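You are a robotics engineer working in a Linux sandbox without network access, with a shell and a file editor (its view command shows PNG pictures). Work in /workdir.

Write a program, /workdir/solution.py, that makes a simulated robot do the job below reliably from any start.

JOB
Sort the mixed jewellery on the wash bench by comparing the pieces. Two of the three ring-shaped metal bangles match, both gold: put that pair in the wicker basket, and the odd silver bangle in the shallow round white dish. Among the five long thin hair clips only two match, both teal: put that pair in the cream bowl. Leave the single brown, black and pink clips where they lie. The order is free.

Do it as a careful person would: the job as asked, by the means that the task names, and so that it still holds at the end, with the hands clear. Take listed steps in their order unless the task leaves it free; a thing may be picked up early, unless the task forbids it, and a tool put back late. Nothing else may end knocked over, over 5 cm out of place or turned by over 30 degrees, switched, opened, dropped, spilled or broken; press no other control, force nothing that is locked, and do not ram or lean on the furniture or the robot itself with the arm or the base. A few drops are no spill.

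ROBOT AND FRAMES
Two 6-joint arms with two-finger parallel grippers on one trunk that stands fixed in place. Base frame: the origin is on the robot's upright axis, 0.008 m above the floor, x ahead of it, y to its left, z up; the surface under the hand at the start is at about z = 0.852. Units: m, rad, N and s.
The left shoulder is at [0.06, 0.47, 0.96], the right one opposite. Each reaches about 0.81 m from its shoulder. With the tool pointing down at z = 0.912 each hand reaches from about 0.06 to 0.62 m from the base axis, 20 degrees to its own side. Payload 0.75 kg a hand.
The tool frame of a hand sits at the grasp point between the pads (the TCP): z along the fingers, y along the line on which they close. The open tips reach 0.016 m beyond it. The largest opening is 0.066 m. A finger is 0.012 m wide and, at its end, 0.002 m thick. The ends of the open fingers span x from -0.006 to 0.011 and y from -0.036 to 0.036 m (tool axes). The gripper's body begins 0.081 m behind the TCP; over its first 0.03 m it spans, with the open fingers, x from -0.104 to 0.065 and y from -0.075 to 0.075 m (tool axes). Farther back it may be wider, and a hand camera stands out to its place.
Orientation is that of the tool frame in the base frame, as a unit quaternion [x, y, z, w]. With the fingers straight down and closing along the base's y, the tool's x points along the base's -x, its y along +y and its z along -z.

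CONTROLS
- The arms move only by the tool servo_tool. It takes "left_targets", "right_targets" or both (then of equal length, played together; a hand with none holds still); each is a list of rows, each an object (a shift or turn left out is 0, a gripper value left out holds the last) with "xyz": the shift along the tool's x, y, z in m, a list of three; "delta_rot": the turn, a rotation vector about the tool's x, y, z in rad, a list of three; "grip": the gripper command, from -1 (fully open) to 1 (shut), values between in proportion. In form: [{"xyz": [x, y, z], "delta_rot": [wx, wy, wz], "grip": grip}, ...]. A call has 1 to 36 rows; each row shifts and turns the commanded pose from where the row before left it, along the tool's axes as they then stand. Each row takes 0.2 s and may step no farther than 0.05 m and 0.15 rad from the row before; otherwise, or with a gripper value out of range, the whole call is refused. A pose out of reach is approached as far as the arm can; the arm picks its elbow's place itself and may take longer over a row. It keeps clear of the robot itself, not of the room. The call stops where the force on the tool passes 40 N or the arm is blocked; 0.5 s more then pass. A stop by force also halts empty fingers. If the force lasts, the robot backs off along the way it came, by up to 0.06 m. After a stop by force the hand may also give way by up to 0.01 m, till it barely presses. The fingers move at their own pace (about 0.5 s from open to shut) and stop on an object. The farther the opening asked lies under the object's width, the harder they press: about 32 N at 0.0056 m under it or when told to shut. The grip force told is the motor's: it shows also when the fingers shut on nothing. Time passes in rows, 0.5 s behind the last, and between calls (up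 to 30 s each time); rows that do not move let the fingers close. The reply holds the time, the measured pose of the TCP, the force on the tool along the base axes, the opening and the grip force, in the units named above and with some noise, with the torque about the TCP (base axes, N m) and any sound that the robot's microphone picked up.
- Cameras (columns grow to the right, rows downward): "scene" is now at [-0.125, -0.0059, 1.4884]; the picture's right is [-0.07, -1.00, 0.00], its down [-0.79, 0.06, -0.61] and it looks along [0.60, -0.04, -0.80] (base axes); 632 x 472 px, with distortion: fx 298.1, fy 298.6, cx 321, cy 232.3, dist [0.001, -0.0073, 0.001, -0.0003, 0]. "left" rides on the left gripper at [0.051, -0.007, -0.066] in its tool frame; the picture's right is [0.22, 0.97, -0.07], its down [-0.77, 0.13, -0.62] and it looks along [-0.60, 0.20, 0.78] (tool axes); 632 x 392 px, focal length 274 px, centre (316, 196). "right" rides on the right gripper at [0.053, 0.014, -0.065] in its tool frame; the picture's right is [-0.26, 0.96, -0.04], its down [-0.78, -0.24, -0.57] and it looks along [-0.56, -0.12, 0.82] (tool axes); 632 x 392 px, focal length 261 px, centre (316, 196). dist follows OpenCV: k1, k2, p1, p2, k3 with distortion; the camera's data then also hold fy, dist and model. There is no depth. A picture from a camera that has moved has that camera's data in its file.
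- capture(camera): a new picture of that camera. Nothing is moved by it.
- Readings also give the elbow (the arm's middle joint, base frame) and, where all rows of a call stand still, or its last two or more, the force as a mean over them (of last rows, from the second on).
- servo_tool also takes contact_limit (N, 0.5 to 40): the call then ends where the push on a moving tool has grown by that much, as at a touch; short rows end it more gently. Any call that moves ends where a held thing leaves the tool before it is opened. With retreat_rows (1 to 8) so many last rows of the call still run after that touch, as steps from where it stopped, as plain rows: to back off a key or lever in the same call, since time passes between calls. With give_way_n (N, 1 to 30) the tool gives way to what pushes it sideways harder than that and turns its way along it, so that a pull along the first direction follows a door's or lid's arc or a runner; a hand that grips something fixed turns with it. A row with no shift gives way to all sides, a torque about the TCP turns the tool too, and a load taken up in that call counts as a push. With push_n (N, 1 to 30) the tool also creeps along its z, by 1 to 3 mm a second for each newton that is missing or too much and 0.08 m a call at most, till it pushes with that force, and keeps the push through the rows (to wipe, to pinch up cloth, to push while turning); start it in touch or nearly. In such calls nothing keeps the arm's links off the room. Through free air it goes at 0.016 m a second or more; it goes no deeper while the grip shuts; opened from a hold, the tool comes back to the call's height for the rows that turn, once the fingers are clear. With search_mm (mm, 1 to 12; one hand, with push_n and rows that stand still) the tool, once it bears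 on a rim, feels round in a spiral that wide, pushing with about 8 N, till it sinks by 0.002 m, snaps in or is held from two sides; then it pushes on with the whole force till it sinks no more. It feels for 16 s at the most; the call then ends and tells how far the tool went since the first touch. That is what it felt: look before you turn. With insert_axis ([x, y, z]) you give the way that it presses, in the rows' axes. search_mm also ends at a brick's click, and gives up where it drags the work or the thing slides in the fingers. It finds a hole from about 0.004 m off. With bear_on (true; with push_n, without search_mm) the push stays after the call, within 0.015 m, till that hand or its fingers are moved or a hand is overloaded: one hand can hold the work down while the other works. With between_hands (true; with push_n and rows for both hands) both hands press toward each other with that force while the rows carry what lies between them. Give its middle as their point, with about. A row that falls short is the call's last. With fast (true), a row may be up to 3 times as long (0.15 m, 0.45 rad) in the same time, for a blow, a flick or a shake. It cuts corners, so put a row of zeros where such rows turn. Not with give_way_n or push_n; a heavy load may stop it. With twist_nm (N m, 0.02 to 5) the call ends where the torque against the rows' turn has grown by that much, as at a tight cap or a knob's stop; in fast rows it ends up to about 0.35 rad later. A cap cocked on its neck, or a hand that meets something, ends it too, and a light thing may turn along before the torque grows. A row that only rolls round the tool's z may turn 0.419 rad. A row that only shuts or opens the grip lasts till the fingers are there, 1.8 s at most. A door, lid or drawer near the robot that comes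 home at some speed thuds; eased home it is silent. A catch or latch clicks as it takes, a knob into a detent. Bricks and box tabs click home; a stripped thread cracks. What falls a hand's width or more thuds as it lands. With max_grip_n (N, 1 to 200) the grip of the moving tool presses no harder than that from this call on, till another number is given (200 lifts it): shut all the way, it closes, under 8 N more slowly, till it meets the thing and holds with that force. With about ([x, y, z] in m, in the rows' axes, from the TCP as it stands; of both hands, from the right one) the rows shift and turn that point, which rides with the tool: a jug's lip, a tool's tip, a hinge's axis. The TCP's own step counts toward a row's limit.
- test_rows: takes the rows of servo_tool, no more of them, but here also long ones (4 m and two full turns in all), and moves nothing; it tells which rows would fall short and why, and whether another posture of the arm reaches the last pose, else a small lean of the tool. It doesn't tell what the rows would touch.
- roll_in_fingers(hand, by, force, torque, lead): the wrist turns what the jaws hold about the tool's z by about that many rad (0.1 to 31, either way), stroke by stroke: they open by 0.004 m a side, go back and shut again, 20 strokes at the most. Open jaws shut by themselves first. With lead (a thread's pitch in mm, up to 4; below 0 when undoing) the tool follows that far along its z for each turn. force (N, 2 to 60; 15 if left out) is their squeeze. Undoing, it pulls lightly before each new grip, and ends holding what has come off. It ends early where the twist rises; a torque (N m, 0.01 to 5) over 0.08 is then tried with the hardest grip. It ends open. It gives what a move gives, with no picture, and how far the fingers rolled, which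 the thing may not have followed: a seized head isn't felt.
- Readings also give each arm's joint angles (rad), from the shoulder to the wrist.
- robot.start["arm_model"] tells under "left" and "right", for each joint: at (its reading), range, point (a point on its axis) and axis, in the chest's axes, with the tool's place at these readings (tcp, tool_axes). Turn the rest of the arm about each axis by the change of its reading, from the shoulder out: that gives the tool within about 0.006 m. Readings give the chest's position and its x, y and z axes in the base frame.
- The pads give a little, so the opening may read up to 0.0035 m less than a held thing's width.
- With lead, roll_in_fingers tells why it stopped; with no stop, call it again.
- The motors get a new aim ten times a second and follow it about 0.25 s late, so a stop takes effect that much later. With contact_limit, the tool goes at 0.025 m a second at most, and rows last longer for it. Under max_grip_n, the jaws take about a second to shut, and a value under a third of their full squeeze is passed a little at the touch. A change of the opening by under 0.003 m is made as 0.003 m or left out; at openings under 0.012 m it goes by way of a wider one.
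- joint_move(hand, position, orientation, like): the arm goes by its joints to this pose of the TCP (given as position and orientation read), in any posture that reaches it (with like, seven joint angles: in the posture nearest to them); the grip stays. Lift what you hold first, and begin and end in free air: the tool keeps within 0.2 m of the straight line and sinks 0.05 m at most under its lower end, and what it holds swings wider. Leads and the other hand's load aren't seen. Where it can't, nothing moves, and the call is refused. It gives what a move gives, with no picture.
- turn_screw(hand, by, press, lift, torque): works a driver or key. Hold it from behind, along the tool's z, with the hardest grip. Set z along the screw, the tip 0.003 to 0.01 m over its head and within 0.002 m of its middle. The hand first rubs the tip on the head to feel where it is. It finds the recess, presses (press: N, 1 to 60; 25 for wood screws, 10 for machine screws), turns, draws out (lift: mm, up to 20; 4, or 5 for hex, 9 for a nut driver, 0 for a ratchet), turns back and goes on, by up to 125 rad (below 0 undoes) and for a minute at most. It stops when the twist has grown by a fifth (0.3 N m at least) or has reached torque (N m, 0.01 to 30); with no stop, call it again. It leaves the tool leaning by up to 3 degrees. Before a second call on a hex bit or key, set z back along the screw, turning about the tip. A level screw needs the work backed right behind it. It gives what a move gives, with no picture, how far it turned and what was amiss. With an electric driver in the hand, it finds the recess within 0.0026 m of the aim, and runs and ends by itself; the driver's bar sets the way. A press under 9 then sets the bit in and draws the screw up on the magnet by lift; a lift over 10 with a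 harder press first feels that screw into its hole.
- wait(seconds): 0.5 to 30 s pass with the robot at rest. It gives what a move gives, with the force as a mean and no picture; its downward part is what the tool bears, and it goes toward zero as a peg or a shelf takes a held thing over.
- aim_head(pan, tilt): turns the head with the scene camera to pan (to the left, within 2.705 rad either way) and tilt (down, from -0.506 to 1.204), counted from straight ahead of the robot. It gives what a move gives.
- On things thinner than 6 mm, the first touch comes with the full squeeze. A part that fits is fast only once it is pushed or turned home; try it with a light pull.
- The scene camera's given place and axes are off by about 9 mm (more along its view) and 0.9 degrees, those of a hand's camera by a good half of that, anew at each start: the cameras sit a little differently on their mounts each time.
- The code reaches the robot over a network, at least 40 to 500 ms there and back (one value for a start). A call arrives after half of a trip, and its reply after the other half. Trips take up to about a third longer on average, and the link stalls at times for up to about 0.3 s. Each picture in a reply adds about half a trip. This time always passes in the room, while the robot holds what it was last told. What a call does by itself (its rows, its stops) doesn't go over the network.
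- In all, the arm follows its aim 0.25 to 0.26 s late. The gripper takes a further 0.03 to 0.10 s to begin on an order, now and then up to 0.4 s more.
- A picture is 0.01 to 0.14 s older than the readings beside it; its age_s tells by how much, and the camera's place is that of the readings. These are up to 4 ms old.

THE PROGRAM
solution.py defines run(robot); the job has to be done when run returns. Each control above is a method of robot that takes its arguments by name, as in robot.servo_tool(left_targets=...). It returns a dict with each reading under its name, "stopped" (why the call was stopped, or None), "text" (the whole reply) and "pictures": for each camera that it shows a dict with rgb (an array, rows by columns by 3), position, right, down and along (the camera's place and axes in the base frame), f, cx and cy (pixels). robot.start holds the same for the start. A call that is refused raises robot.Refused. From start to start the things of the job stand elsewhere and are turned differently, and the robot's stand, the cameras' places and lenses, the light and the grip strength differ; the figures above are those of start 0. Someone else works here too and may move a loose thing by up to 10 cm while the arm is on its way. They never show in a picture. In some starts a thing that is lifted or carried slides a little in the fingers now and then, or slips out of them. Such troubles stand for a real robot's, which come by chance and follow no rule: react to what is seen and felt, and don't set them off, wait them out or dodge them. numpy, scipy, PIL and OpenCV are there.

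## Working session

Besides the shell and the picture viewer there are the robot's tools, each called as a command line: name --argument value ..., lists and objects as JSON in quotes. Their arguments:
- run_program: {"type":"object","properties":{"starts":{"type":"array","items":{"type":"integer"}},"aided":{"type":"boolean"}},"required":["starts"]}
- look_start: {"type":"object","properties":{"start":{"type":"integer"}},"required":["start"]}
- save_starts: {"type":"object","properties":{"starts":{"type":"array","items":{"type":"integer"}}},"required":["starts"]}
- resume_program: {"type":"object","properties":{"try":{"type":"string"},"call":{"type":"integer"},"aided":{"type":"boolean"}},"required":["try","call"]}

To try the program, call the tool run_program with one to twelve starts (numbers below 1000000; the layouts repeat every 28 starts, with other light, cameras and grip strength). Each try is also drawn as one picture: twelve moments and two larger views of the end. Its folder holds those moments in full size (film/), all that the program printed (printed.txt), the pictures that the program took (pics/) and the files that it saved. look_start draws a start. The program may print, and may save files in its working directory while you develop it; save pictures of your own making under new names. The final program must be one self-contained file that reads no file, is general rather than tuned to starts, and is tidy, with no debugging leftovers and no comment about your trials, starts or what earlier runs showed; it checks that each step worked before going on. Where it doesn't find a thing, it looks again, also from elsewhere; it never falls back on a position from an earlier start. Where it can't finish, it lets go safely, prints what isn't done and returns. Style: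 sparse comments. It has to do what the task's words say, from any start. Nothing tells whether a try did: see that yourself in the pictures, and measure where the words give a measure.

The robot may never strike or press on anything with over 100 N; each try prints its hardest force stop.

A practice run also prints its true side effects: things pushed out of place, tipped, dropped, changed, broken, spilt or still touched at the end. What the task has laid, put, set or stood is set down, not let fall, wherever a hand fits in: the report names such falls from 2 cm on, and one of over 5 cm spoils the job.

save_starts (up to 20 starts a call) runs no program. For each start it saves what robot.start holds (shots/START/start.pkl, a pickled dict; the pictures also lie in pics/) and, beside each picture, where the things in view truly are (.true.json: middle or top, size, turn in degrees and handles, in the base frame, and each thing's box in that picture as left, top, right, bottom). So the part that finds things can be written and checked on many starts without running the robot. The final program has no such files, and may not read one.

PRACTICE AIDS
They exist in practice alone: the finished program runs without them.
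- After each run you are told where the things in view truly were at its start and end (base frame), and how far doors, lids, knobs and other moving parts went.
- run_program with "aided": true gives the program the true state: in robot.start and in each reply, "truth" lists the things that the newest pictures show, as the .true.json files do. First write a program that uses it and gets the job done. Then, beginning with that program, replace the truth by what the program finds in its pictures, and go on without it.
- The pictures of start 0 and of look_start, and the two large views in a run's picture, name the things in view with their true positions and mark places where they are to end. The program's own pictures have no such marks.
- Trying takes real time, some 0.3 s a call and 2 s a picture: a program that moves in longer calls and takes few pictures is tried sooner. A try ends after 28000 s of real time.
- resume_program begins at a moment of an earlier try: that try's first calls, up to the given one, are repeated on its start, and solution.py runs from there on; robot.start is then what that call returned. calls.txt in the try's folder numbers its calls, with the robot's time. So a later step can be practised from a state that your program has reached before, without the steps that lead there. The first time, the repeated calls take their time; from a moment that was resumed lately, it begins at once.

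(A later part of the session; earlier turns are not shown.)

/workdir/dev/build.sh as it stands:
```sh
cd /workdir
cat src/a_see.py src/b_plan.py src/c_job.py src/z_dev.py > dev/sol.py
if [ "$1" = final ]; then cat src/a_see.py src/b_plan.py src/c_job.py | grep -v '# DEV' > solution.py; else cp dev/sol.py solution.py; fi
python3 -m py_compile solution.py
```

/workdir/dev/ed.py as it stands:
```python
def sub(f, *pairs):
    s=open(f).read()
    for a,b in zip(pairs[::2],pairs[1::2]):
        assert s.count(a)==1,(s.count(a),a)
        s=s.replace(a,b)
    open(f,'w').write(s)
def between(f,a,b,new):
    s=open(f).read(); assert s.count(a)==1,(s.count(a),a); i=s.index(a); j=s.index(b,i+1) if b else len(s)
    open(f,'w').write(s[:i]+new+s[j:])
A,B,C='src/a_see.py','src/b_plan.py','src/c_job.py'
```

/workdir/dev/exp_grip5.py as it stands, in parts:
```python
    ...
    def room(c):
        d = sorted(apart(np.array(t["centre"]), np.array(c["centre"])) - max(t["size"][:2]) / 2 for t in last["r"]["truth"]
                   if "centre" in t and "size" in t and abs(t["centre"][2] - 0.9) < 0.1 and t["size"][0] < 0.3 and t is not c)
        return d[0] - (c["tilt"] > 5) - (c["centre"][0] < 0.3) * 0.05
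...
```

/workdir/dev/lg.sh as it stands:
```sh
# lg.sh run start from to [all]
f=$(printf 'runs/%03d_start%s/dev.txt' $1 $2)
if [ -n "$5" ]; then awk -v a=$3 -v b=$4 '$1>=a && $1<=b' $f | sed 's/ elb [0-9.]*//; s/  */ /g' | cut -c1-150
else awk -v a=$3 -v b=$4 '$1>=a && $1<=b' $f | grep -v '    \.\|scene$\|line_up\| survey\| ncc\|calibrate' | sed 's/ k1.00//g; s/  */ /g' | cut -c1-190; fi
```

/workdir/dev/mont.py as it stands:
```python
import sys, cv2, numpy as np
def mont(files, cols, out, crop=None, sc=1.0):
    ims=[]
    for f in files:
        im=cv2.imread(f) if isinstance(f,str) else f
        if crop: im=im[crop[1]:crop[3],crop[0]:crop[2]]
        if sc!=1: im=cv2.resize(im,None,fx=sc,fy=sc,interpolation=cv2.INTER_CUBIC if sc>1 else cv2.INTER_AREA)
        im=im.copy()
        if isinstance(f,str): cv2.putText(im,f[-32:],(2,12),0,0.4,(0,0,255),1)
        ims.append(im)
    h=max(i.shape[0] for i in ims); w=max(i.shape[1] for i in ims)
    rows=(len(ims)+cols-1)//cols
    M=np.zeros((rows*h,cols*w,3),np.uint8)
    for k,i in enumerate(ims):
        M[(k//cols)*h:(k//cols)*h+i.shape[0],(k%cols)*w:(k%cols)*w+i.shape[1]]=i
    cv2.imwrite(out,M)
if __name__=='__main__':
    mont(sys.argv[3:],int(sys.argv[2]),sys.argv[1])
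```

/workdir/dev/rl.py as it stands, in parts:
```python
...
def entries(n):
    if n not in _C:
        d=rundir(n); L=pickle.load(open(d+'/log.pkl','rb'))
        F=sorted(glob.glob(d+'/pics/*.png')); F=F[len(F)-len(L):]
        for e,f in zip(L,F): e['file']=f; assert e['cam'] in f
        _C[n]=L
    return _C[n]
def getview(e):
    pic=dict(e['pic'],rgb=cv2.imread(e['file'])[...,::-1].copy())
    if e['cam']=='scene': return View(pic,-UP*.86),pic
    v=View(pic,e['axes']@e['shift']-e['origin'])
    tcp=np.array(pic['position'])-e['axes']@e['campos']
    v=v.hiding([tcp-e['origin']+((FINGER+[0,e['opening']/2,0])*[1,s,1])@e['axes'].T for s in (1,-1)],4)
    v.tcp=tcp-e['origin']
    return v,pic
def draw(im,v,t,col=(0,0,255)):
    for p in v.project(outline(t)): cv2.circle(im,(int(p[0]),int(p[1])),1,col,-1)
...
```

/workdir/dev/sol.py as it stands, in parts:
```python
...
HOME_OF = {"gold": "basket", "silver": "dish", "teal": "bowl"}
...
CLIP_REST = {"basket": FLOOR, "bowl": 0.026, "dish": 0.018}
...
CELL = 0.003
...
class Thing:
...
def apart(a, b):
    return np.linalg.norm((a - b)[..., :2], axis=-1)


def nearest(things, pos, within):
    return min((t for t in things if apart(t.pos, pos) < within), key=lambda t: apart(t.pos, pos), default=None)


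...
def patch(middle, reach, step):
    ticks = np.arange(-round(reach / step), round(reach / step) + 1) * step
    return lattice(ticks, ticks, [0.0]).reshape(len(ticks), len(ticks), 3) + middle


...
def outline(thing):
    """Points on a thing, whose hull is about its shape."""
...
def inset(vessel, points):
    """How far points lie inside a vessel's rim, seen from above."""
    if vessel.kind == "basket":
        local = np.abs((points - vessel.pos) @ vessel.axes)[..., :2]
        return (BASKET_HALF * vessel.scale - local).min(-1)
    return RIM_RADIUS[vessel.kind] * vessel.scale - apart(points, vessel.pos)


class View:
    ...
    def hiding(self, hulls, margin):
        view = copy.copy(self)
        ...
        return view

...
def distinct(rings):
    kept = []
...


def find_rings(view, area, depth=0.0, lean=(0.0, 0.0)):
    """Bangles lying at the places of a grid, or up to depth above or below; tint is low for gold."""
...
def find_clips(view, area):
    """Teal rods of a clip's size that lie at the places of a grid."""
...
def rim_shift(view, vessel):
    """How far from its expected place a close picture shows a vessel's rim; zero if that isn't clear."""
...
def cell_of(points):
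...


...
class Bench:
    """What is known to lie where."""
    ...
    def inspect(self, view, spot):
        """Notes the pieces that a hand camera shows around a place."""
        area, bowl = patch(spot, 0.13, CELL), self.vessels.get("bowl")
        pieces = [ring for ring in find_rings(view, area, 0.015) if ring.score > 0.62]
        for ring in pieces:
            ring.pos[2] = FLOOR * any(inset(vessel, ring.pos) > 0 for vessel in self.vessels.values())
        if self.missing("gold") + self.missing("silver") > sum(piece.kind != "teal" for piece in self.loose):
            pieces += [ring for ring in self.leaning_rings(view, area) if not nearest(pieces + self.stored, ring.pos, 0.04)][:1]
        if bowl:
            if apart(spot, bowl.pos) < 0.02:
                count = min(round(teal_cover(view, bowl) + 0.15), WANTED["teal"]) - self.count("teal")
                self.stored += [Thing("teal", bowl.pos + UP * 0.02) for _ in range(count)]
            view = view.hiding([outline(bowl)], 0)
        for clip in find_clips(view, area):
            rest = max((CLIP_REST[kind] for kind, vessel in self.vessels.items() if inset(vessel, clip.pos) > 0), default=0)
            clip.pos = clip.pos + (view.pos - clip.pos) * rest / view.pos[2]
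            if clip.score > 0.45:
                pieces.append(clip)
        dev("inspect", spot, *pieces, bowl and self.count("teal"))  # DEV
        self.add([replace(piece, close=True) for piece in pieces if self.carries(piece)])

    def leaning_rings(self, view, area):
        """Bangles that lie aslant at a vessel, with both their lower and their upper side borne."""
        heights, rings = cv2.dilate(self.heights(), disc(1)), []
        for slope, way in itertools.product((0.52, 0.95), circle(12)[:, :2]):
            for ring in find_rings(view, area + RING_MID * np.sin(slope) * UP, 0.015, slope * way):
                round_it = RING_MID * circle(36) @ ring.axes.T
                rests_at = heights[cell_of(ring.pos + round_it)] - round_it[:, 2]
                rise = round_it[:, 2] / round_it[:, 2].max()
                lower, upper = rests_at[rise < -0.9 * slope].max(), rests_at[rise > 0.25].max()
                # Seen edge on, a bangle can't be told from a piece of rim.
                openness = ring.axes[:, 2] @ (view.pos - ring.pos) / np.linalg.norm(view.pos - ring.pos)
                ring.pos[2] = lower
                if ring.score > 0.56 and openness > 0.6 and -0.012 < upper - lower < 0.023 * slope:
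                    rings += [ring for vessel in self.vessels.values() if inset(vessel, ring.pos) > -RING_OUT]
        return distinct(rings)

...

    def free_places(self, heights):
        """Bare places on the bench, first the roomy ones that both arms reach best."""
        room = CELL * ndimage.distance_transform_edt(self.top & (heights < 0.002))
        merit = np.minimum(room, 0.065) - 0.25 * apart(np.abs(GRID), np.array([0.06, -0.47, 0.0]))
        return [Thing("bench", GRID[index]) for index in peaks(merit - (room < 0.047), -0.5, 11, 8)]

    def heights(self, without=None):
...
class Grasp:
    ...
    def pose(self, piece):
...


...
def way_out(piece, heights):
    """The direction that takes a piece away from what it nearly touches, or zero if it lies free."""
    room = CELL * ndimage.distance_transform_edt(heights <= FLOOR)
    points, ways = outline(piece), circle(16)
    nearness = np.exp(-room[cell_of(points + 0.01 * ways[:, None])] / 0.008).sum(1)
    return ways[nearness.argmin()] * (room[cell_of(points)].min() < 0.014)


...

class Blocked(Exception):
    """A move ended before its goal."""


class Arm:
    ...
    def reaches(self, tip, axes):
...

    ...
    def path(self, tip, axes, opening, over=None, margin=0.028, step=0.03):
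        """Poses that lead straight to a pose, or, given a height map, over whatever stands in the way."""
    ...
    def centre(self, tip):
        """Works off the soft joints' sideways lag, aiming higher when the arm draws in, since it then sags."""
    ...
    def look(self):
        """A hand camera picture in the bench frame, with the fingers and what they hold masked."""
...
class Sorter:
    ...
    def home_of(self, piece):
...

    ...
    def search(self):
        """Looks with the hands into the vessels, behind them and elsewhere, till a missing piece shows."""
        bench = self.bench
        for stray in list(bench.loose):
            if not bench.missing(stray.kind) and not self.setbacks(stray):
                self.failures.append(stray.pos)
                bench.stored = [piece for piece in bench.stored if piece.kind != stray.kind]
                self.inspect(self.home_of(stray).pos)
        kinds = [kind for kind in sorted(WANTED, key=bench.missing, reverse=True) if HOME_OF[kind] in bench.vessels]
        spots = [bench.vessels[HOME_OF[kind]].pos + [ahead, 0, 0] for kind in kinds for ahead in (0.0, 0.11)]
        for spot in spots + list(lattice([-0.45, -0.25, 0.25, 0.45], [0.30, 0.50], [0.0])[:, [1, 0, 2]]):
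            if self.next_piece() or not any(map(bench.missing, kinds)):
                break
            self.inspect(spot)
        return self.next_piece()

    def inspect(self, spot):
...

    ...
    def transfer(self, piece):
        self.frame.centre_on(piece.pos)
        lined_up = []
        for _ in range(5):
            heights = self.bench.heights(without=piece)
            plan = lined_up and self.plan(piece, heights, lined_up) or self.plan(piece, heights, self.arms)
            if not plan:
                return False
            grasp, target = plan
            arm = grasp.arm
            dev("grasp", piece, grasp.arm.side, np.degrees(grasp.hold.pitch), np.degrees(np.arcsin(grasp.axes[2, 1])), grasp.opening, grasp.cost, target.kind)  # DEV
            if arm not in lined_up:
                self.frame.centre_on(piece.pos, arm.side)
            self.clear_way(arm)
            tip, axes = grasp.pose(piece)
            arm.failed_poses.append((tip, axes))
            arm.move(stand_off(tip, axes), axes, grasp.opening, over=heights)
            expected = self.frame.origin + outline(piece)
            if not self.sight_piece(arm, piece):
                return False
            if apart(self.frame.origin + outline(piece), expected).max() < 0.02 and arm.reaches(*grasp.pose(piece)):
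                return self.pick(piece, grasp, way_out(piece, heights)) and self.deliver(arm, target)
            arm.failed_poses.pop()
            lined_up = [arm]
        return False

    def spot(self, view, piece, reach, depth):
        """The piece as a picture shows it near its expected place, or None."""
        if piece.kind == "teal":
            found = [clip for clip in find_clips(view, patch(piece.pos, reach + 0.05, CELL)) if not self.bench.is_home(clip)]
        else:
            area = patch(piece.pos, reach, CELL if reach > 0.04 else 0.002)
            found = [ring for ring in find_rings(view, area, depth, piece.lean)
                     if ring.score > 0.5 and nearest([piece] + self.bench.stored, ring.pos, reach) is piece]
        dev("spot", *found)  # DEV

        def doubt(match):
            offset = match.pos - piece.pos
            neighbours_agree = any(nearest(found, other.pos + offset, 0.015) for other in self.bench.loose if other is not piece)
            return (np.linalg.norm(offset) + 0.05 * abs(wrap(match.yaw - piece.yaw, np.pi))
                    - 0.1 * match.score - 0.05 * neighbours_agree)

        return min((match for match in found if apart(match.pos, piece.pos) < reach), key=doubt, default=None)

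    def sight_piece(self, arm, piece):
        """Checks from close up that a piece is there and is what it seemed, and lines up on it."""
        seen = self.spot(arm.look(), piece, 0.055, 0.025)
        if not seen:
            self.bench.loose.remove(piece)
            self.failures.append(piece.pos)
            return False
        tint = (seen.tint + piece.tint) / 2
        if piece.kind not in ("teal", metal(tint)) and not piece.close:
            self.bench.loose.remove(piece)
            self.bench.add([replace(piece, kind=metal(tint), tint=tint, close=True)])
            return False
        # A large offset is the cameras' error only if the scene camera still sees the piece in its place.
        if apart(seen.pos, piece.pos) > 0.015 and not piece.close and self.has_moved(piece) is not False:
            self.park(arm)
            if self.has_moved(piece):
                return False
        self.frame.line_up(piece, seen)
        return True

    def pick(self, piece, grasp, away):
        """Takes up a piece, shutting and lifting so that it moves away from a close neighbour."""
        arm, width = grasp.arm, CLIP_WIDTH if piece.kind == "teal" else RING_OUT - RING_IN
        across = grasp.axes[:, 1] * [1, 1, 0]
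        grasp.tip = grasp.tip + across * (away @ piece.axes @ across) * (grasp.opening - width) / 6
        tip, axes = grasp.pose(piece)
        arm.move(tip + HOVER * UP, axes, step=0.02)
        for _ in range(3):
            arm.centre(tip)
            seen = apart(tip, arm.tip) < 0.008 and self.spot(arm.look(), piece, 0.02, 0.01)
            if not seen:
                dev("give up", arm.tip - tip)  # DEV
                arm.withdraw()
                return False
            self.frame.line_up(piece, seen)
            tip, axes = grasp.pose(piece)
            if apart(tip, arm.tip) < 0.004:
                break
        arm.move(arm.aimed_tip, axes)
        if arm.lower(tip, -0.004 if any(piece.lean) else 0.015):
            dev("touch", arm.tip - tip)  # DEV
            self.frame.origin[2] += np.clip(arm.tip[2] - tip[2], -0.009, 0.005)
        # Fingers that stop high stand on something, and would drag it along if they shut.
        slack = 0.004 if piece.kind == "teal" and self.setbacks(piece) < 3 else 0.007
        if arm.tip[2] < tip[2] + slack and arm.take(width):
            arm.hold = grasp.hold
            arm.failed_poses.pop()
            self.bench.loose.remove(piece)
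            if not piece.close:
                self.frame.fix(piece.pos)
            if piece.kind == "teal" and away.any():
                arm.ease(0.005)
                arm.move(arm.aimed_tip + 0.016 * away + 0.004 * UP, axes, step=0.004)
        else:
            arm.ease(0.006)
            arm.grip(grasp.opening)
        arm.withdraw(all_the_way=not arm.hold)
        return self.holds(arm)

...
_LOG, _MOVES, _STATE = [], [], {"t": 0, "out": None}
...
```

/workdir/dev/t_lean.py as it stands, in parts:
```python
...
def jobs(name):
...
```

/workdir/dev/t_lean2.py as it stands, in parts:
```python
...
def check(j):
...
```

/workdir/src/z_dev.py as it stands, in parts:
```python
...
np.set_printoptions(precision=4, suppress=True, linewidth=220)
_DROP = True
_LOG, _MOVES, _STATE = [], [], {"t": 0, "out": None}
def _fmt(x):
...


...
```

View /workdir/dev/m0.png

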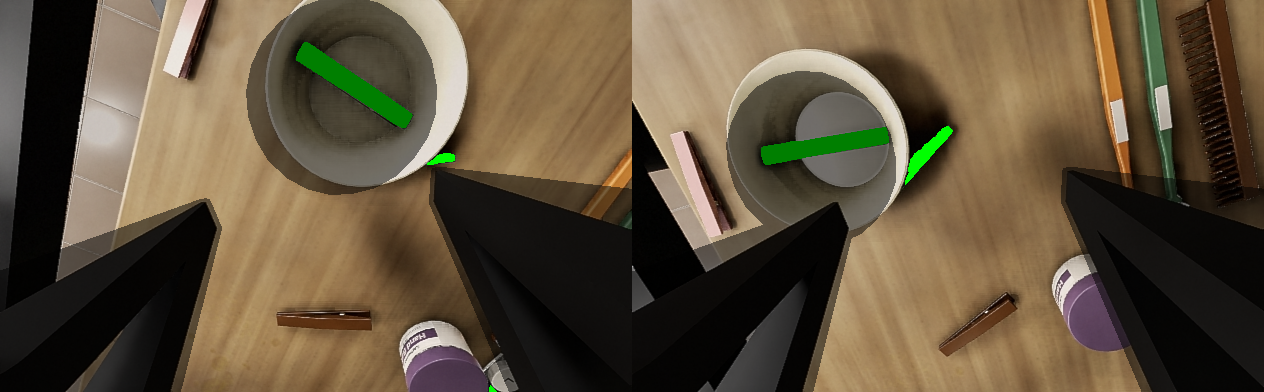

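```bash
cd /workdir && cat > dev/t_x.py <<'E'
import sys; sys.path[:0]=['dev']
from rl import *
sol._STATE['echo']=True
ims=[]
for n,k,spot in (('34:129',53,[.417,-.15,0]),('34:129',54,[.527,-.15,0]),('34:113',57,[.35,-.13,0]),('34:113',58,[.46,-.13,0]),('34:113',61,[.3,-.25,0]),('31:200',55,[.37,-.15,0])):
    e=entries(n)[k]; v,pic=getview(e)
    bowl=Thing(**e['vessels']['bowl'])
    v.pos=v.pos-rim_shift(v,bowl)*[1,1,0]
    v2=v.hiding([outline(bowl)],4)
    cl=find_clips(v2,patch(np.array(spot),.13,CELL))
    print(k,[sol._fmt(c) for c in cl], sol._fmt(bowl), v.pos)
    im=cv2.imread(e['file']); im[v.teal]=(0,255,0); im[v2.seen==0]//=2
    for c in cl: draw(im,v,c)
    ims.append(im)
mont(ims,3,'dev/m0.png',sc=.66)
from t_lean2 import check,jobs
sol._STATE['echo']=False
for j in jobs('34:113'):
    if j[1] in (53,63) or j[1]>78: print(*check(j))
E
python3 dev/t_x.py
```

```text
   0.0 rim [0.01   0.0115 0.0065] 0.6823
53 [] <bowl 0.417,-0.150,0.000 y0 k0.93 s0.89 t-0.03> [ 0.4059 -0.1772  0.2386]
   0.0 rim [0.011  0.0075 0.008 ] 0.6964
54 ['<teal 0.456,-0.184,0.000 y27 k1.00 s0.40 t-0.02>'] <bowl 0.417,-0.150,0.000 y0 k0.93 s0.89 t-0.03> [ 0.5065 -0.1718  0.2426]
   0.0 rim [ 0.001 -0.006  0.   ] 0.8725
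57 [] <bowl 0.353,-0.128,0.000 y0 k1.00 s0.93 t-0.08> [ 0.3197 -0.1477  0.2477]
   0.0 rim [-0.0005 -0.009  -0.003 ] 0.6773
58 [] <bowl 0.353,-0.128,0.000 y0 k1.00 s0.93 t-0.08> [ 0.4627 -0.126   0.2395]
   0.0 rim [-0.002  -0.006  -0.0025] 0.7786
61 [] <bowl 0.353,-0.128,0.000 y0 k1.00 s0.93 t-0.08> [ 0.2997 -0.2403  0.2472]
   0.0 rim [ 0.0025 -0.0095 -0.005 ] 0.7804
55 [] <bowl 0.371,-0.146,0.000 y0 k1.01 s0.92 t-0.14> [ 0.3768 -0.1453  0.2318]
34:113 53 ['0.343,0.161 t62', '0.422,0.059 t0', '0.583,0.044 t0'] F <0.427,0.060,-0.006 l0,0 s0.79 t-0.60>h1o0.98 L 0.4 10.0
34:113 63 ['0.341,0.160 t62', '0.420,0.058 t0', '0.581,0.043 t0'] F <0.348,0.154,0.018 l0,0 s0.75 t-0.79>h0o0.91 L 0.4 9.2
34:113 79 ['0.338,0.155 t58', '0.419,0.054 t0', '0.581,0.043 t0'] F L <0.344,0.148,0.026 l-54,1 s0.82 t-0.80>h0o0.85 0.4 9.5
```

View /workdir/dev/m0.png

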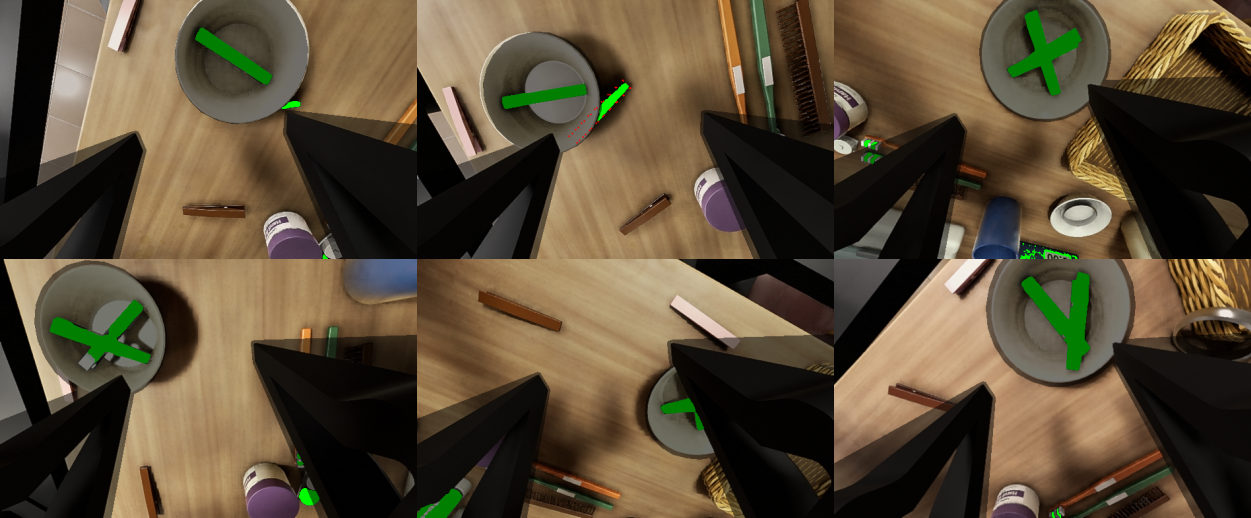

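```bash
cd /workdir && python3 - <<'E'
import sys
sys.path.insert(0,'dev')
from ed import *
sub(A,'''        area, bowl = patch(spot, 0.13, CELL), self.vessels.get("bowl")
        pieces = [ring for ring in find_rings(view, area, 0.015) if ring.score > 0.62]
''','''        area, bowl = patch(spot, 0.13, CELL), self.vessels.get("bowl")
        if bowl:
            view.pos -= rim_shift(view, bowl) * [1, 1, 0]
        pieces = [ring for ring in find_rings(view, area, 0.015) if ring.score > 0.62]
''','''            pieces += [ring for ring in self.leaning_rings(view, area) if not nearest(pieces + self.stored, ring.pos, 0.04)][:1]
''','''            placed = self.stored + list(filter(self.is_home, pieces))
            pieces = distinct(pieces + [ring for ring in self.leaning_rings(view, area) if not nearest(placed, ring.pos, 0.04)][:1])
''','''            view = view.hiding([outline(bowl)], 0)
        for clip in find_clips(view, area):
            rest = max((CLIP_REST[kind] for kind, vessel in self.vessels.items() if inset(vessel, clip.pos) > 0), default=0)
            clip.pos = clip.pos + (view.pos - clip.pos) * rest / view.pos[2]
            if clip.score > 0.45:
''','''            view = view.hiding([outline(bowl)], 4)
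        for clip in find_clips(view, area):
            rest = sum(CLIP_REST[kind] for kind, vessel in self.vessels.items() if vessel is not bowl and inset(vessel, clip.pos) > 0)
            clip.pos = clip.pos + (view.pos - clip.pos) * rest / view.pos[2]
            if clip.score > 0.45 or (bowl and inset(bowl, outline(clip)).max() > 0):
''')
sub(B,'''    """The direction that takes a piece away from what it nearly touches, or zero if it lies free."""
''','''    """The direction that takes a piece away from what it nearly touches (zero if it lies free), and how far to go."""
''','''    return ways[nearness.argmin()] * (room[cell_of(points)].min() < 0.014)
''','''    way = ways[nearness.argmin()] * (room[cell_of(points)].min() < 0.014)
    shortest = 0.016 * (piece.kind == "teal" and way.any())
    clear = [far for far in shortest + 0.014 * np.arange(4) if heights[cell_of(points + far * way)].max() < 0.03]
    return way, clear[0] if clear and not piece.pos[2] else shortest
''')
sub(C,'''grasp, way_out(piece, heights))''','''grasp, *way_out(piece, heights))''',
'''def pick(self, piece, grasp, away):''','''def pick(self, piece, grasp, away, far):''',
'''            if piece.kind == "teal" and away.any():
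''','''            if far:
''','''arm.aimed_tip + 0.016 * away''','''arm.aimed_tip + far * away''',
'''        if piece.kind == "teal":
            found = [clip''','''        if piece.kind == "teal":
            bowl = self.home_of(piece)
            view = view.hiding([outline(bowl) + rim_shift(view, bowl)], 4) if piece.close else view
            found = [clip''',
'''        """Looks with the hands into the vessels, behind them and elsewhere, till a missing piece shows."""''',
'''        """Looks with the hands into the vessels, round them and elsewhere, till a missing piece shows."""''',
'''        spots = [bench.vessels[HOME_OF[kind]].pos + [ahead, 0, 0] for kind in kinds for ahead in (0.0, 0.11)]
''','''        spots = [spot for kind in kinds for spot in viewpoints(bench.vessels[HOME_OF[kind]])]
''')
sub(B,'''class Blocked(Exception):''','''def viewpoints(vessel):
    """Places to look down from, to see into a vessel and under its rim on each side."""
    half = np.abs(outline(vessel) - vessel.pos).max(0)
    return vessel.pos + np.array([[0, 0, 0], [1, 0, 0], [0, -1, 0], [0, 1, 0], [-1, 0, 0]]) * (half + 0.065)


class Blocked(Exception):''')
sub('src/z_dev.py','_DROP = True','_DROP = False')
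E
sh dev/build.sh; cat > dev/t_insp.py <<'E'
from rl import *
from multiprocessing import Pool
from t_lean import jobs
def check(j):
    name,k,spot=j; cv2.setNumThreads(1)
    L=entries(name); e=L[k]; v=getview(e)[0]
    b=Bench(); b.vessels={k:Thing(**v) for k,v in e['vessels'].items()}; b.top[:]=True; b.top[:40]=False
    b.inspect(v,spot)
    T=['%.3f,%.3f t%d'%(*(t['centre']-e['origin'])[:2],t['tilt']) for t in e['truth'] or [] if t['name']=='bangle' and 'centre' in t]
    f=lambda r:'<%s %.3f,%.3f,%.3f l%d,%d s%.2f>'%(r.kind,*r.pos,*np.degrees(r.lean),r.score)
    return name,k,T,'loose',*map(f,b.loose),'stored',*[s.kind for s in b.stored]
if __name__=='__main__':
    J=[]
    for a in sys.argv[1:]:
        n,ks=(a.split('/')+[''])[:2]
        J+=[j for j in jobs(n) if not ks or str(j[1]) in ks.split(',')]
    for r in Pool(2).map(check,J): print(*r)
E
timeout 560 python3 dev/t_insp.py 34:113/53,54,55,56,63,79 34:129/53,54,55,56,57 31:200/43,53,54,55 24:43/3 22:43/33 28:106 29:95 18:26/41; awk '$2>330 && $2<345' runs/034_start129/calls.txt
```

```text
34:113 53 ['0.343,0.161 t62', '0.422,0.059 t0', '0.583,0.044 t0'] loose stored gold
34:113 54 ['0.342,0.163 t62', '0.421,0.061 t0', '0.582,0.046 t0'] loose stored gold silver
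34:113 55 ['0.341,0.164 t62', '0.420,0.062 t0', '0.581,0.047 t0'] loose stored silver
34:113 56 ['0.339,0.166 t62', '0.418,0.064 t0', '0.579,0.049 t0'] loose stored silver
34:113 63 ['0.341,0.160 t62', '0.420,0.058 t0', '0.581,0.043 t0'] loose <gold 0.348,0.154,0.000 l0,0 s0.75> stored
34:113 79 ['0.338,0.155 t58', '0.419,0.054 t0', '0.581,0.043 t0'] loose <gold 0.344,0.148,0.026 l-54,1 s0.82> stored
34:129 53 ['0.431,0.121 t0', '0.349,0.103 t0', '0.598,0.042 t0'] loose stored teal
34:129 54 ['0.431,0.120 t0', '0.349,0.102 t0', '0.598,0.041 t0'] loose <silver 0.429,-0.149,0.040 l27,1 s0.58> <teal 0.457,-0.184,0.000 l0,0 s0.40> stored
34:129 55 ['0.435,0.124 t0', '0.353,0.106 t0', '0.602,0.045 t0'] loose stored gold gold
34:129 56 ['0.436,0.122 t0', '0.354,0.104 t0', '0.603,0.043 t0'] loose stored gold
34:129 57 ['0.435,0.121 t0', '0.353,0.103 t0', '0.602,0.042 t0'] loose stored silver
31:200 43 [] loose <silver 0.480,-0.047,0.025 l46,26 s0.71> stored gold
31:200 53 [] loose stored gold gold
31:200 54 [] loose stored gold
31:200 55 [] loose stored teal teal
24:43 3 ['0.352,0.122 t0', '0.437,0.116 t0', '0.547,0.052 t29'] loose <silver 0.548,0.047,0.024 l-26,-45 s0.68> stored gold gold
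22:43 33 ['0.368,0.122 t0', '0.453,0.116 t0', '0.563,0.052 t29'] loose <silver 0.562,0.057,0.016 l12,-28 s0.65> <teal 0.560,-0.084,0.000 l0,0 s0.76> stored
28:106 38 ['0.494,0.058 t0', '0.405,0.047 t0', '0.548,-0.122 t0'] loose <silver 0.534,-0.117,0.000 l0,0 s0.89> stored
29:95 58 ['0.441,0.057 t0', '0.360,0.054 t0', '0.577,0.084 t0'] loose stored silver gold
18:26 41 ['0.493,0.199 t0', '0.408,0.191 t0', '0.563,0.003 t0'] loose <silver 0.566,0.009,0.000 l0,0 s0.75> stored
306 330.1 s servo_tool
307 331.0 s servo_tool
308 332.2 s servo_tool
309 334.2 s servo_tool
310 335.7 s servo_tool
311 335.8 s capture
312 339.4 s servo_tool
313 339.5 s capture
314 343.5 s servo_tool
315 343.6 s capture
```

```bash
cd /workdir && python3 - <<'E'
import sys
sys.path.insert(0,'dev')
from ed import *
sub(A,'ring.score > 0.56 and openness','ring.score > 0.6 and openness')
sub(C,'''        seen = self.spot(arm.look(), piece, 0.055, 0.025)
        if not seen:
            self.bench.loose.remove(piece)
            self.failures.append(piece.pos)
''','''        view = arm.look()
        seen = self.spot(view, piece, 0.055, 0.025)
        if not seen:
            self.bench.loose.remove(piece)
            self.failures.append(piece.pos)
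            if piece.close:
                self.bench.inspect(view, piece.pos * [1, 1, 0])
''')
E
sh dev/build.sh; awk '$2>334 && $2<345' runs/034_start113/calls.txt
```

```text
310 334.7 s servo_tool
311 336.1 s servo_tool
312 336.1 s capture
313 339.6 s servo_tool
314 339.8 s capture
315 343.9 s servo_tool
316 344.0 s capture
```

resume_program --try "034_start129" --call 312 --aided true

```text
start 129: the program ran to its end; ended at 624 s after 104 calls; force stops 0; side effects: hair clip was let fall 4 cm into its place; picture: runs/035_start129/film.png
truly, at the start (base frame, m): bangle middle [0.491, 0.281, 0.867], turned -89.0 degrees; guest basket top [0.395, 0.122, 0.867], turned 175.0 degrees; bangle middle [0.353, 0.285, 0.867], turned -68.0 degrees; hair clip middle [0.535, -0.23, 0.863], turned 19.0 degrees; salts bowl top [0.433, -0.144, 0.866], turned 80.0 degrees; hair clip middle [0.357, -0.359, 0.863], turned 113.0 degrees; bangle middle [0.553, -0.115, 0.867], turned -26.0 degrees; spare soap dish top [0.603, 0.049, 0.866], turned -74.0 degrees; hair clip middle [0.481, -0.328, 0.863], turned -154.0 degrees; hair clip middle [0.313, -0.14, 0.863], turned 86.0 degrees; guest basket middle [0.395, 0.122, 0.887], turned 175.0 degrees; hair clip jaw middle [0.313, -0.143, 0.87], turned to -0.0 degrees (shut 0.0, open 19.0); salts bowl middle [0.433, -0.144, 0.885], turned 80.0 degrees; hair clip jaw middle [0.358, -0.362, 0.87], turned to -0.0 degrees (shut 0.0, open 19.0); hair clip jaw middle [0.483, -0.327, 0.87], turned to -0.0 degrees (shut 0.0, open 19.0); hair clip jaw middle [0.532, -0.231, 0.87], turned to -0.0 degrees (shut 0.0, open 19.0)
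truly, at the end (base frame, m): bangle middle [0.435, 0.129, 0.873], turned -63.0 degrees; guest basket top [0.396, 0.122, 0.867], turned 175.0 degrees; bangle middle [0.353, 0.111, 0.873], turned -81.0 degrees; salts bowl top [0.433, -0.144, 0.866], turned 80.0 degrees; bangle middle [0.602, 0.05, 0.872], turned 52.0 degrees; spare soap dish top [0.603, 0.049, 0.866], turned -74.0 degrees; hair clip middle [0.481, -0.328, 0.863], turned -154.0 degrees; hair clip middle [0.459, 0.412, 0.863], turned 30.0 degrees; hair clip middle [0.313, -0.14, 0.863], turned 86.0 degrees; hair clip jaw middle [0.456, 0.411, 0.87], turned to -0.0 degrees (shut 0.0, open 19.0); hair clip jaw middle [0.483, -0.327, 0.87], turned to -0.0 degrees (shut 0.0, open 19.0); hand lotion pump middle [0.633, -0.476, 1.028], slid to -0.0 (shut 0.0, open 0.013); hair clip jaw middle [0.313, -0.143, 0.87], turned to -0.0 degrees (shut 0.0, open 19.0); wooden spatula middle [0.576, 0.403, 0.863], turned -87.0 degrees; pot lid middle [0.58, -0.317, 0.9], turned -91.0 degrees; monday lid middle [0.571, -0.606, 0.879], turned to -0.0 degrees (shut 0.0, open 120.0)
truly, parts that move: hair clip jaw turns from 0 (shut) to 19 (open) degrees: -0 at the start, -0 to -0 on the way, -0 at the end; hair clip jaw turns from 0 (shut) to 19 (open) degrees: -0 at the start, -0 to -0 on the way, -0 at the end; hair clip jaw turns from 0 (shut) to 19 (open) degrees: -0 at the start, -0 to -0 on the way, -0 at the end; hair clip jaw turns from 0 (shut) to 19 (open) degrees: -0 at the start, -0 to -0 on the way, -0 at the end; hair clip jaw turns from 0 (shut) to 19 (open) degrees: -0 at the start, -0 to -0 on the way, -0 at the end; hand lotion pump slides from 0 (shut) to 13 (open) mm: -0 at the start, -0 to -0 on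 the way, -0 at the end; soap blanks drawer slides from 0 (shut) to 328 (open) mm: 0 at the start, 0 to 0 on the way, 0 at the end; hair clip jaw turns from 0 (shut) to 19 (open) degrees: -0 at the start, -0 to -0 on the way, -0 at the end
Not done: teal clips seen in the bowl: 1 of 2.
```

```bash
cd /workdir && sh dev/lg.sh 35 129 0 700 | grep -v " pic " | cut -c1-170 | head -70
```

```text
 350.8 rim [0. 0. 0.] 0
 350.8 inspect [0.3947 0.1123 0. ] <silver 0.441,0.132,0.006 y0 s0.80 t0.07> <gold 0.358,0.115,0.006 y0 s0.68 t-0.30> 0
 366.4 rim [ 0.0215 0.0325 -0.0015] 0.1834
 366.4 inspect [0.5825 0.1123 0. ] <silver 0.599,0.062,0.006 y0 s0.78 t0.08> 0
 387.0 rim [ 0.011 0.017 -0.0005] 0.783
 387.0 inspect [ 0.3947 -0.0473 0. ] 0
 393.3 rim [0. 0. 0.] 0
 393.3 inspect [0.3947 0.272 0. ] 0
 396.8 rim [0. 0. 0.] 0
 396.8 inspect [0.2068 0.1123 0. ] 0
 403.6 rim [0.014 0.0175 0.011 ] 0.6219
 403.6 inspect [ 0.4167 -0.15 0. ] 1
 407.1 rim [0.0175 0.015 0.0125] 0.5543
 407.1 inspect [ 0.5365 -0.15 0. ] <teal 0.641,-0.191,0.000 y85 s0.46 t-0.36> <teal 0.455,-0.183,0.000 y26 s0.42 t-0.03> 1
 407.1 grasp <teal 0.455,-0.183,0.000 y26 s0.42 t-0.03> right 0 0 0.032 7.911 bowl
 413.5 rim [0.011 0.011 0.0045] 0.5973
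 413.5 spot
 413.5 rim [0.011 0.011 0.0045] 0.5973
 413.5 inspect [ 0.4546 -0.1828 0. ] 1
 421.4 rim [0.0135 0.0175 0.011 ] 0.6233
 421.4 inspect [ 0.4168 -0.15 0. ] 1
 424.8 rim [0.017 0.015 0.0125] 0.5516
 424.8 inspect [ 0.5366 -0.15 0. ] <teal 0.453,-0.183,0.000 y26 s0.42 t-0.03> 1
 424.8 grasp <teal 0.453,-0.183,0.000 y26 s0.42 t-0.03> right 10 8 0.032 8.816 bowl
 443.0 rim [0.0135 0.0085 0.0085] 0.4602
 443.0 spot
 443.0 rim [0.0135 0.0085 0.0085] 0.4602
 443.0 inspect [ 0.4534 -0.1829 0. ] 1
 450.6 rim [0.0145 0.018 0.008 ] 0.6612
 450.6 inspect [ 0.4169 -0.15 0. ] 1
 454.2 rim [0.0155 0.0155 0.0095] 0.5937
 454.2 inspect [ 0.5374 -0.15 0. ] <teal 0.456,-0.182,0.000 y25 s0.44 t-0.02> 1
 454.2 grasp <teal 0.456,-0.182,0.000 y25 s0.44 t-0.02> right 20 0 0.032 9.209 bowl
 471.1 rim [0.0125 0.008 0.002 ] 0.4546
 471.1 spot
 471.1 rim [0.0125 0.008 0.002 ] 0.4546
 471.1 inspect [ 0.4563 -0.1821 0. ] 1
 479.2 rim [0.0145 0.0175 0.008 ] 0.6649
 479.2 inspect [ 0.4169 -0.15 0. ] 1
 482.6 rim [0.016 0.0155 0.01 ] 0.5909
 482.6 inspect [ 0.5374 -0.15 0. ] <teal 0.456,-0.182,0.000 y25 s0.43 t-0.02> 1
 486.6 rim [ 0.0175 0.0215 -0.0035] 0.3831
 486.6 inspect [ 0.4169 -0.2705 0. ] <teal 0.460,-0.178,0.000 y27 s0.67 t-0.01> 1
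 489.9 rim [ 0.0105 0.015 -0.003 ] 0.7295
 489.9 inspect [ 0.4169 -0.0295 0. ] 1
 494.5 rim [ 0.0065 0.017 -0.004 ] 0.804
 494.5 inspect [ 0.2964 -0.15 0. ] <silver 0.225,-0.115,0.000 y0 s0.65 t0.15> 1
 501.0 rim [0. 0. 0.] 0
 501.0 inspect [0.3957 0.1123 0. ] <silver 0.440,0.133,0.006 y0 s0.79 t0.05> <gold 0.358,0.114,0.006 y0 s0.70 t-0.31> 1
 505.7 rim [0.0275 0.037 0.002 ] 0.09276
 505.7 inspect [0.5826 0.1123 0. ] <silver 0.599,0.060,0.006 y0 s0.78 t0.09> 1
 517.2 rim [ 0.004 0.013 -0.0105] 0.624
 517.2 inspect [ 0.3957 -0.0466 0. ] 1
 526.4 rim [0. 0. 0.] 0
 526.4 inspect [0.3957 0.2712 0. ] 1
 529.8 rim [0. 0. 0.] 0
 529.8 inspect [0.2087 0.1123 0. ] 1
 536.9 rim [ 0.02 0.033 -0.004] 0.2495
 536.9 inspect [0.5947 0.036 0. ] <silver 0.602,0.051,0.006 y0 s0.84 t-0.01> 1
 548.4 rim [0. 0. 0.] 0
 548.4 inspect [0.7148 0.036 0. ] <silver 0.608,0.045,0.006 y0 s0.87 t-0.06> 1
 560.3 rim [ 0.012 0.0095 -0.007 ] 0.4745
 560.3 inspect [ 0.5947 -0.0841 0. ] <teal 0.460,-0.181,0.000 y25 s0.45 t-0.02> 1
 571.4 rim [0. 0. 0.] 0
 571.4 inspect [0.5947 0.1561 0. ] <silver 0.614,0.044,0.006 y0 s0.79 t-0.03> 1
 581.7 rim [0. 0. 0.] 0
 581.7 inspect [0.4746 0.036 0. ] <silver 0.438,0.133,0.006 y0 s0.74 t-0.08> <silver 0.588,0.056,0.006 y0 s0.66 t0.11> 1
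 587.9 rim [0. 0. 0.] 0
 587.9 inspect [ 0.3 -0.45 0. ] 1
 591.8 rim [0. 0. 0.] 0
```

```bash
cd /workdir && grep -B2 " spot" runs/035_start129/dev.txt | grep pic | cut -c1-150; K=$(grep -B2 " spot" runs/035_start129/dev.txt | grep pic | awk '{print $3}' | head -3); python3 dev/rl.py 35:129 $K $(grep -B2 "0.4169 -0.2705" runs/035_start129/dev.txt | grep pic | awk '{print $3}'|head -1)
```

```text
 413.5   pic 10 right {clip 0.478,-0.181,0.001 y30 t90} {clip 0.428,-0.144,0.006 y170 t19} {bowl 0.433,-0.144,0.001 y80 t0}
 443.0   pic 14 right {clip 0.478,-0.181,0.001 y30 t90} {clip 0.428,-0.144,0.006 y170 t19} {bowl 0.433,-0.144,0.001 y80 t0}
 471.1   pic 18 right {clip 0.478,-0.181,0.001 y30 t90} {clip 0.428,-0.144,0.006 y170 t19} {clip 0.313,-0.140,0.001 y86 t0} {bowl 0.433,-0.144,0.001 y
```

View /workdir/dev/m0.png

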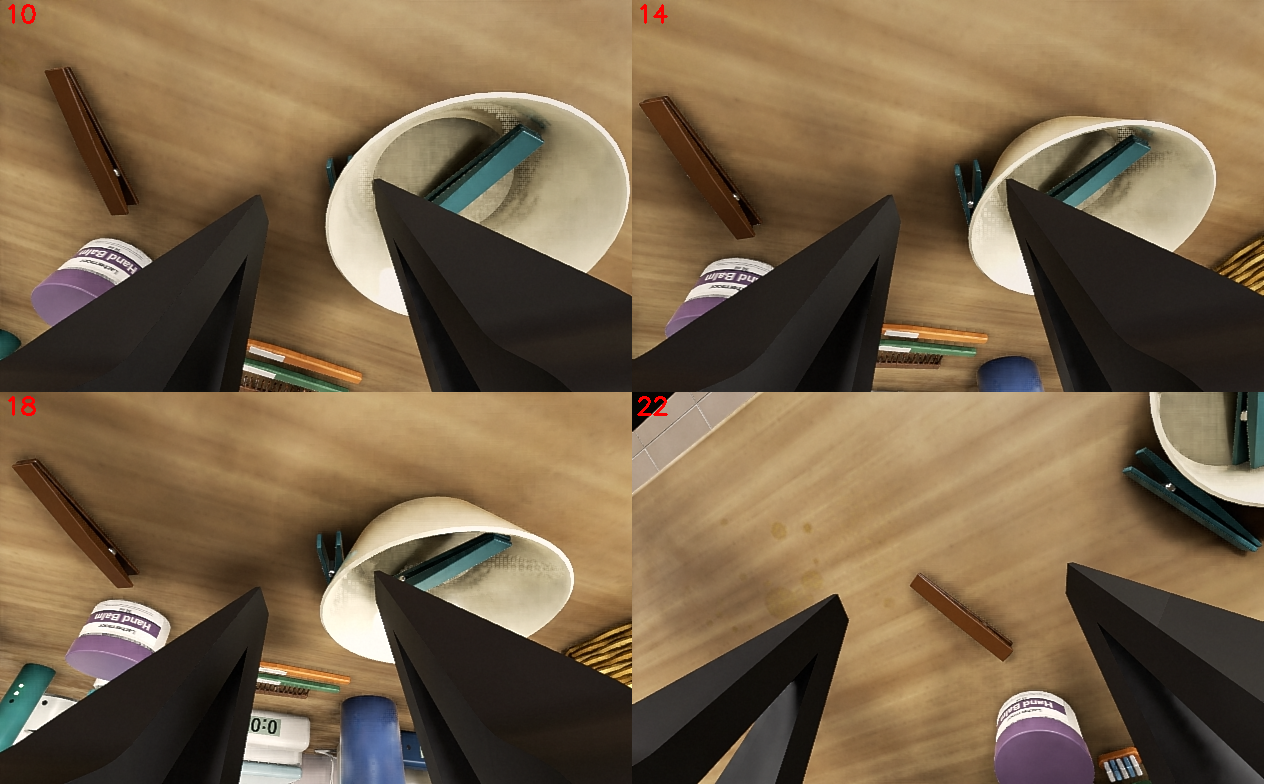

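```bash
cd /workdir && python3 - <<'E'
import sys
sys.path.insert(0,'dev')
from ed import *
sub(A,'''            if clip.score > 0.45 or (bowl and inset(bowl, outline(clip)).max() > 0):''','''            if clip.score > 0.45 or self.is_under_rim(clip):''',
'''    def free_places(self, heights):''','''    def is_under_rim(self, piece):
        bowl = self.vessels.get("bowl")
        return bool(bowl and piece.kind == "teal" and (inset(bowl, outline(piece)) > -0.005).mean() > 0.35)

    def free_places(self, heights):''')
sub(C,'''            bowl = self.home_of(piece)
            view = view.hiding([outline(bowl) + rim_shift(view, bowl)], 4) if piece.close else view
''','',
'''        view = arm.look()
        seen = self.spot(view, piece, 0.055, 0.025)
''','''        view = arm.look()
        if self.is_hidden(piece):
            self.frame.origin += rim_shift(view, self.home_of(piece)) * [1, 1, 0]
            return True
        seen = self.spot(view, piece, 0.055, 0.025)
''','''    def sight_piece(self, arm, piece):''','''    def is_hidden(self, piece):
        """Whether the bowl hides a clip from above, so that the hand has to go by the rim."""
        return piece.close and self.bench.is_under_rim(piece)

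    def sight_piece(self, arm, piece):''',
'''            arm.centre(tip)
            seen = apart(tip, arm.tip)''','''            arm.centre(tip)
            if self.is_hidden(piece):
                break
            seen = apart(tip, arm.tip)''',
'''            if apart(self.frame.origin + outline(piece), expected).max() < 0.02 and arm.reaches(*grasp.pose(piece)):
''','''            as_planned = apart(self.frame.origin + outline(piece), expected).max() < 0.02
            if as_planned and not arm.parked and arm.reaches(*grasp.pose(piece)):
                self.bench.loose.remove(piece)
''','''            self.bench.loose.remove(piece)
            if not piece.close:
                self.frame.fix''','''            if not piece.close:
                self.frame.fix''')
E
sh dev/build.sh
```

```text
(no output)
```

resume_program --try "034_start129" --call 312 --aided true

```text
start 129: the program ran to its end; ended at 527 s after 129 calls; force stops 0; side effects: none; picture: runs/036_start129/film.png
truly, at the start (base frame, m): bangle middle [0.491, 0.281, 0.867], turned -89.0 degrees; guest basket top [0.395, 0.122, 0.867], turned 175.0 degrees; bangle middle [0.353, 0.285, 0.867], turned -68.0 degrees; hair clip middle [0.535, -0.23, 0.863], turned 19.0 degrees; salts bowl top [0.433, -0.144, 0.866], turned 80.0 degrees; hair clip middle [0.357, -0.359, 0.863], turned 113.0 degrees; bangle middle [0.553, -0.115, 0.867], turned -26.0 degrees; spare soap dish top [0.603, 0.049, 0.866], turned -74.0 degrees; hair clip middle [0.481, -0.328, 0.863], turned -154.0 degrees; hair clip middle [0.313, -0.14, 0.863], turned 86.0 degrees; guest basket middle [0.395, 0.122, 0.887], turned 175.0 degrees; hair clip jaw middle [0.313, -0.143, 0.87],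 turned to -0.0 degrees (shut 0.0, open 19.0); salts bowl middle [0.433, -0.144, 0.885], turned 80.0 degrees; hair clip jaw middle [0.358, -0.362, 0.87], turned to -0.0 degrees (shut 0.0, open 19.0); hair clip jaw middle [0.483, -0.327, 0.87], turned to -0.0 degrees (shut 0.0, open 19.0); hair clip jaw middle [0.532, -0.231, 0.87], turned to -0.0 degrees (shut 0.0, open 19.0)
truly, at the end (base frame, m): bangle middle [0.435, 0.129, 0.873], turned -63.0 degrees; guest basket top [0.396, 0.122, 0.867], turned 175.0 degrees; bangle middle [0.353, 0.111, 0.873], turned -81.0 degrees; hair clip middle [0.418, -0.109, 0.888], turned 43.0 degrees; salts bowl top [0.413, -0.104, 0.866], turned 56.0 degrees; bangle middle [0.602, 0.05, 0.872], turned 52.0 degrees; spare soap dish top [0.603, 0.049, 0.866], turned -74.0 degrees; hair clip middle [0.481, -0.328, 0.863], turned -154.0 degrees; hair clip middle [0.313, -0.14, 0.863], turned 86.0 degrees; hair clip jaw middle [0.456, 0.411, 0.87], turned to -0.0 degrees (shut 0.0, open 19.0); hair clip jaw middle [0.483, -0.327, 0.87], turned to -0.0 degrees (shut 0.0, open 19.0); hand lotion pump middle [0.633, -0.476, 1.028], slid to -0.0 (shut 0.0, open 0.013); hair clip jaw middle [0.313, -0.143, 0.87], turned to -0.0 degrees (shut 0.0, open 19.0); wooden spatula middle [0.576, 0.403, 0.863], turned -87.0 degrees; pot lid middle [0.58, -0.317, 0.9], turned -91.0 degrees; monday lid middle [0.571, -0.606, 0.879], turned to -0.0 degrees (shut 0.0, open 120.0)
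truly, parts that move: hair clip jaw turns from 0 (shut) to 19 (open) degrees: -0 at the start, -0 to -0 on the way, -0 at the end; hair clip jaw turns from 0 (shut) to 19 (open) degrees: -0 at the start, -0 to -0 on the way, -0 at the end; hair clip jaw turns from 0 (shut) to 19 (open) degrees: -0 at the start, -0 to -0 on the way, -0 at the end; hair clip jaw turns from 0 (shut) to 19 (open) degrees: -0 at the start, -0 to -0 on the way, -0 at the end; hair clip jaw turns from 0 (shut) to 19 (open) degrees: -0 at the start, -0 to -0 on the way, -0 at the end; hand lotion pump slides from 0 (shut) to 13 (open) mm: -0 at the start, -0 to -0 on the way, -0 at the end; monday lid turns from 0 (shut) to 120 (open) degrees: -0 at the start, -0 to -0 on the way, -0 at the end; soap blanks drawer slides from 0 (shut) to 328 (open) mm: 0 at the start, 0 to 0 on the way, 0 at the end
All five pieces are sorted.
```

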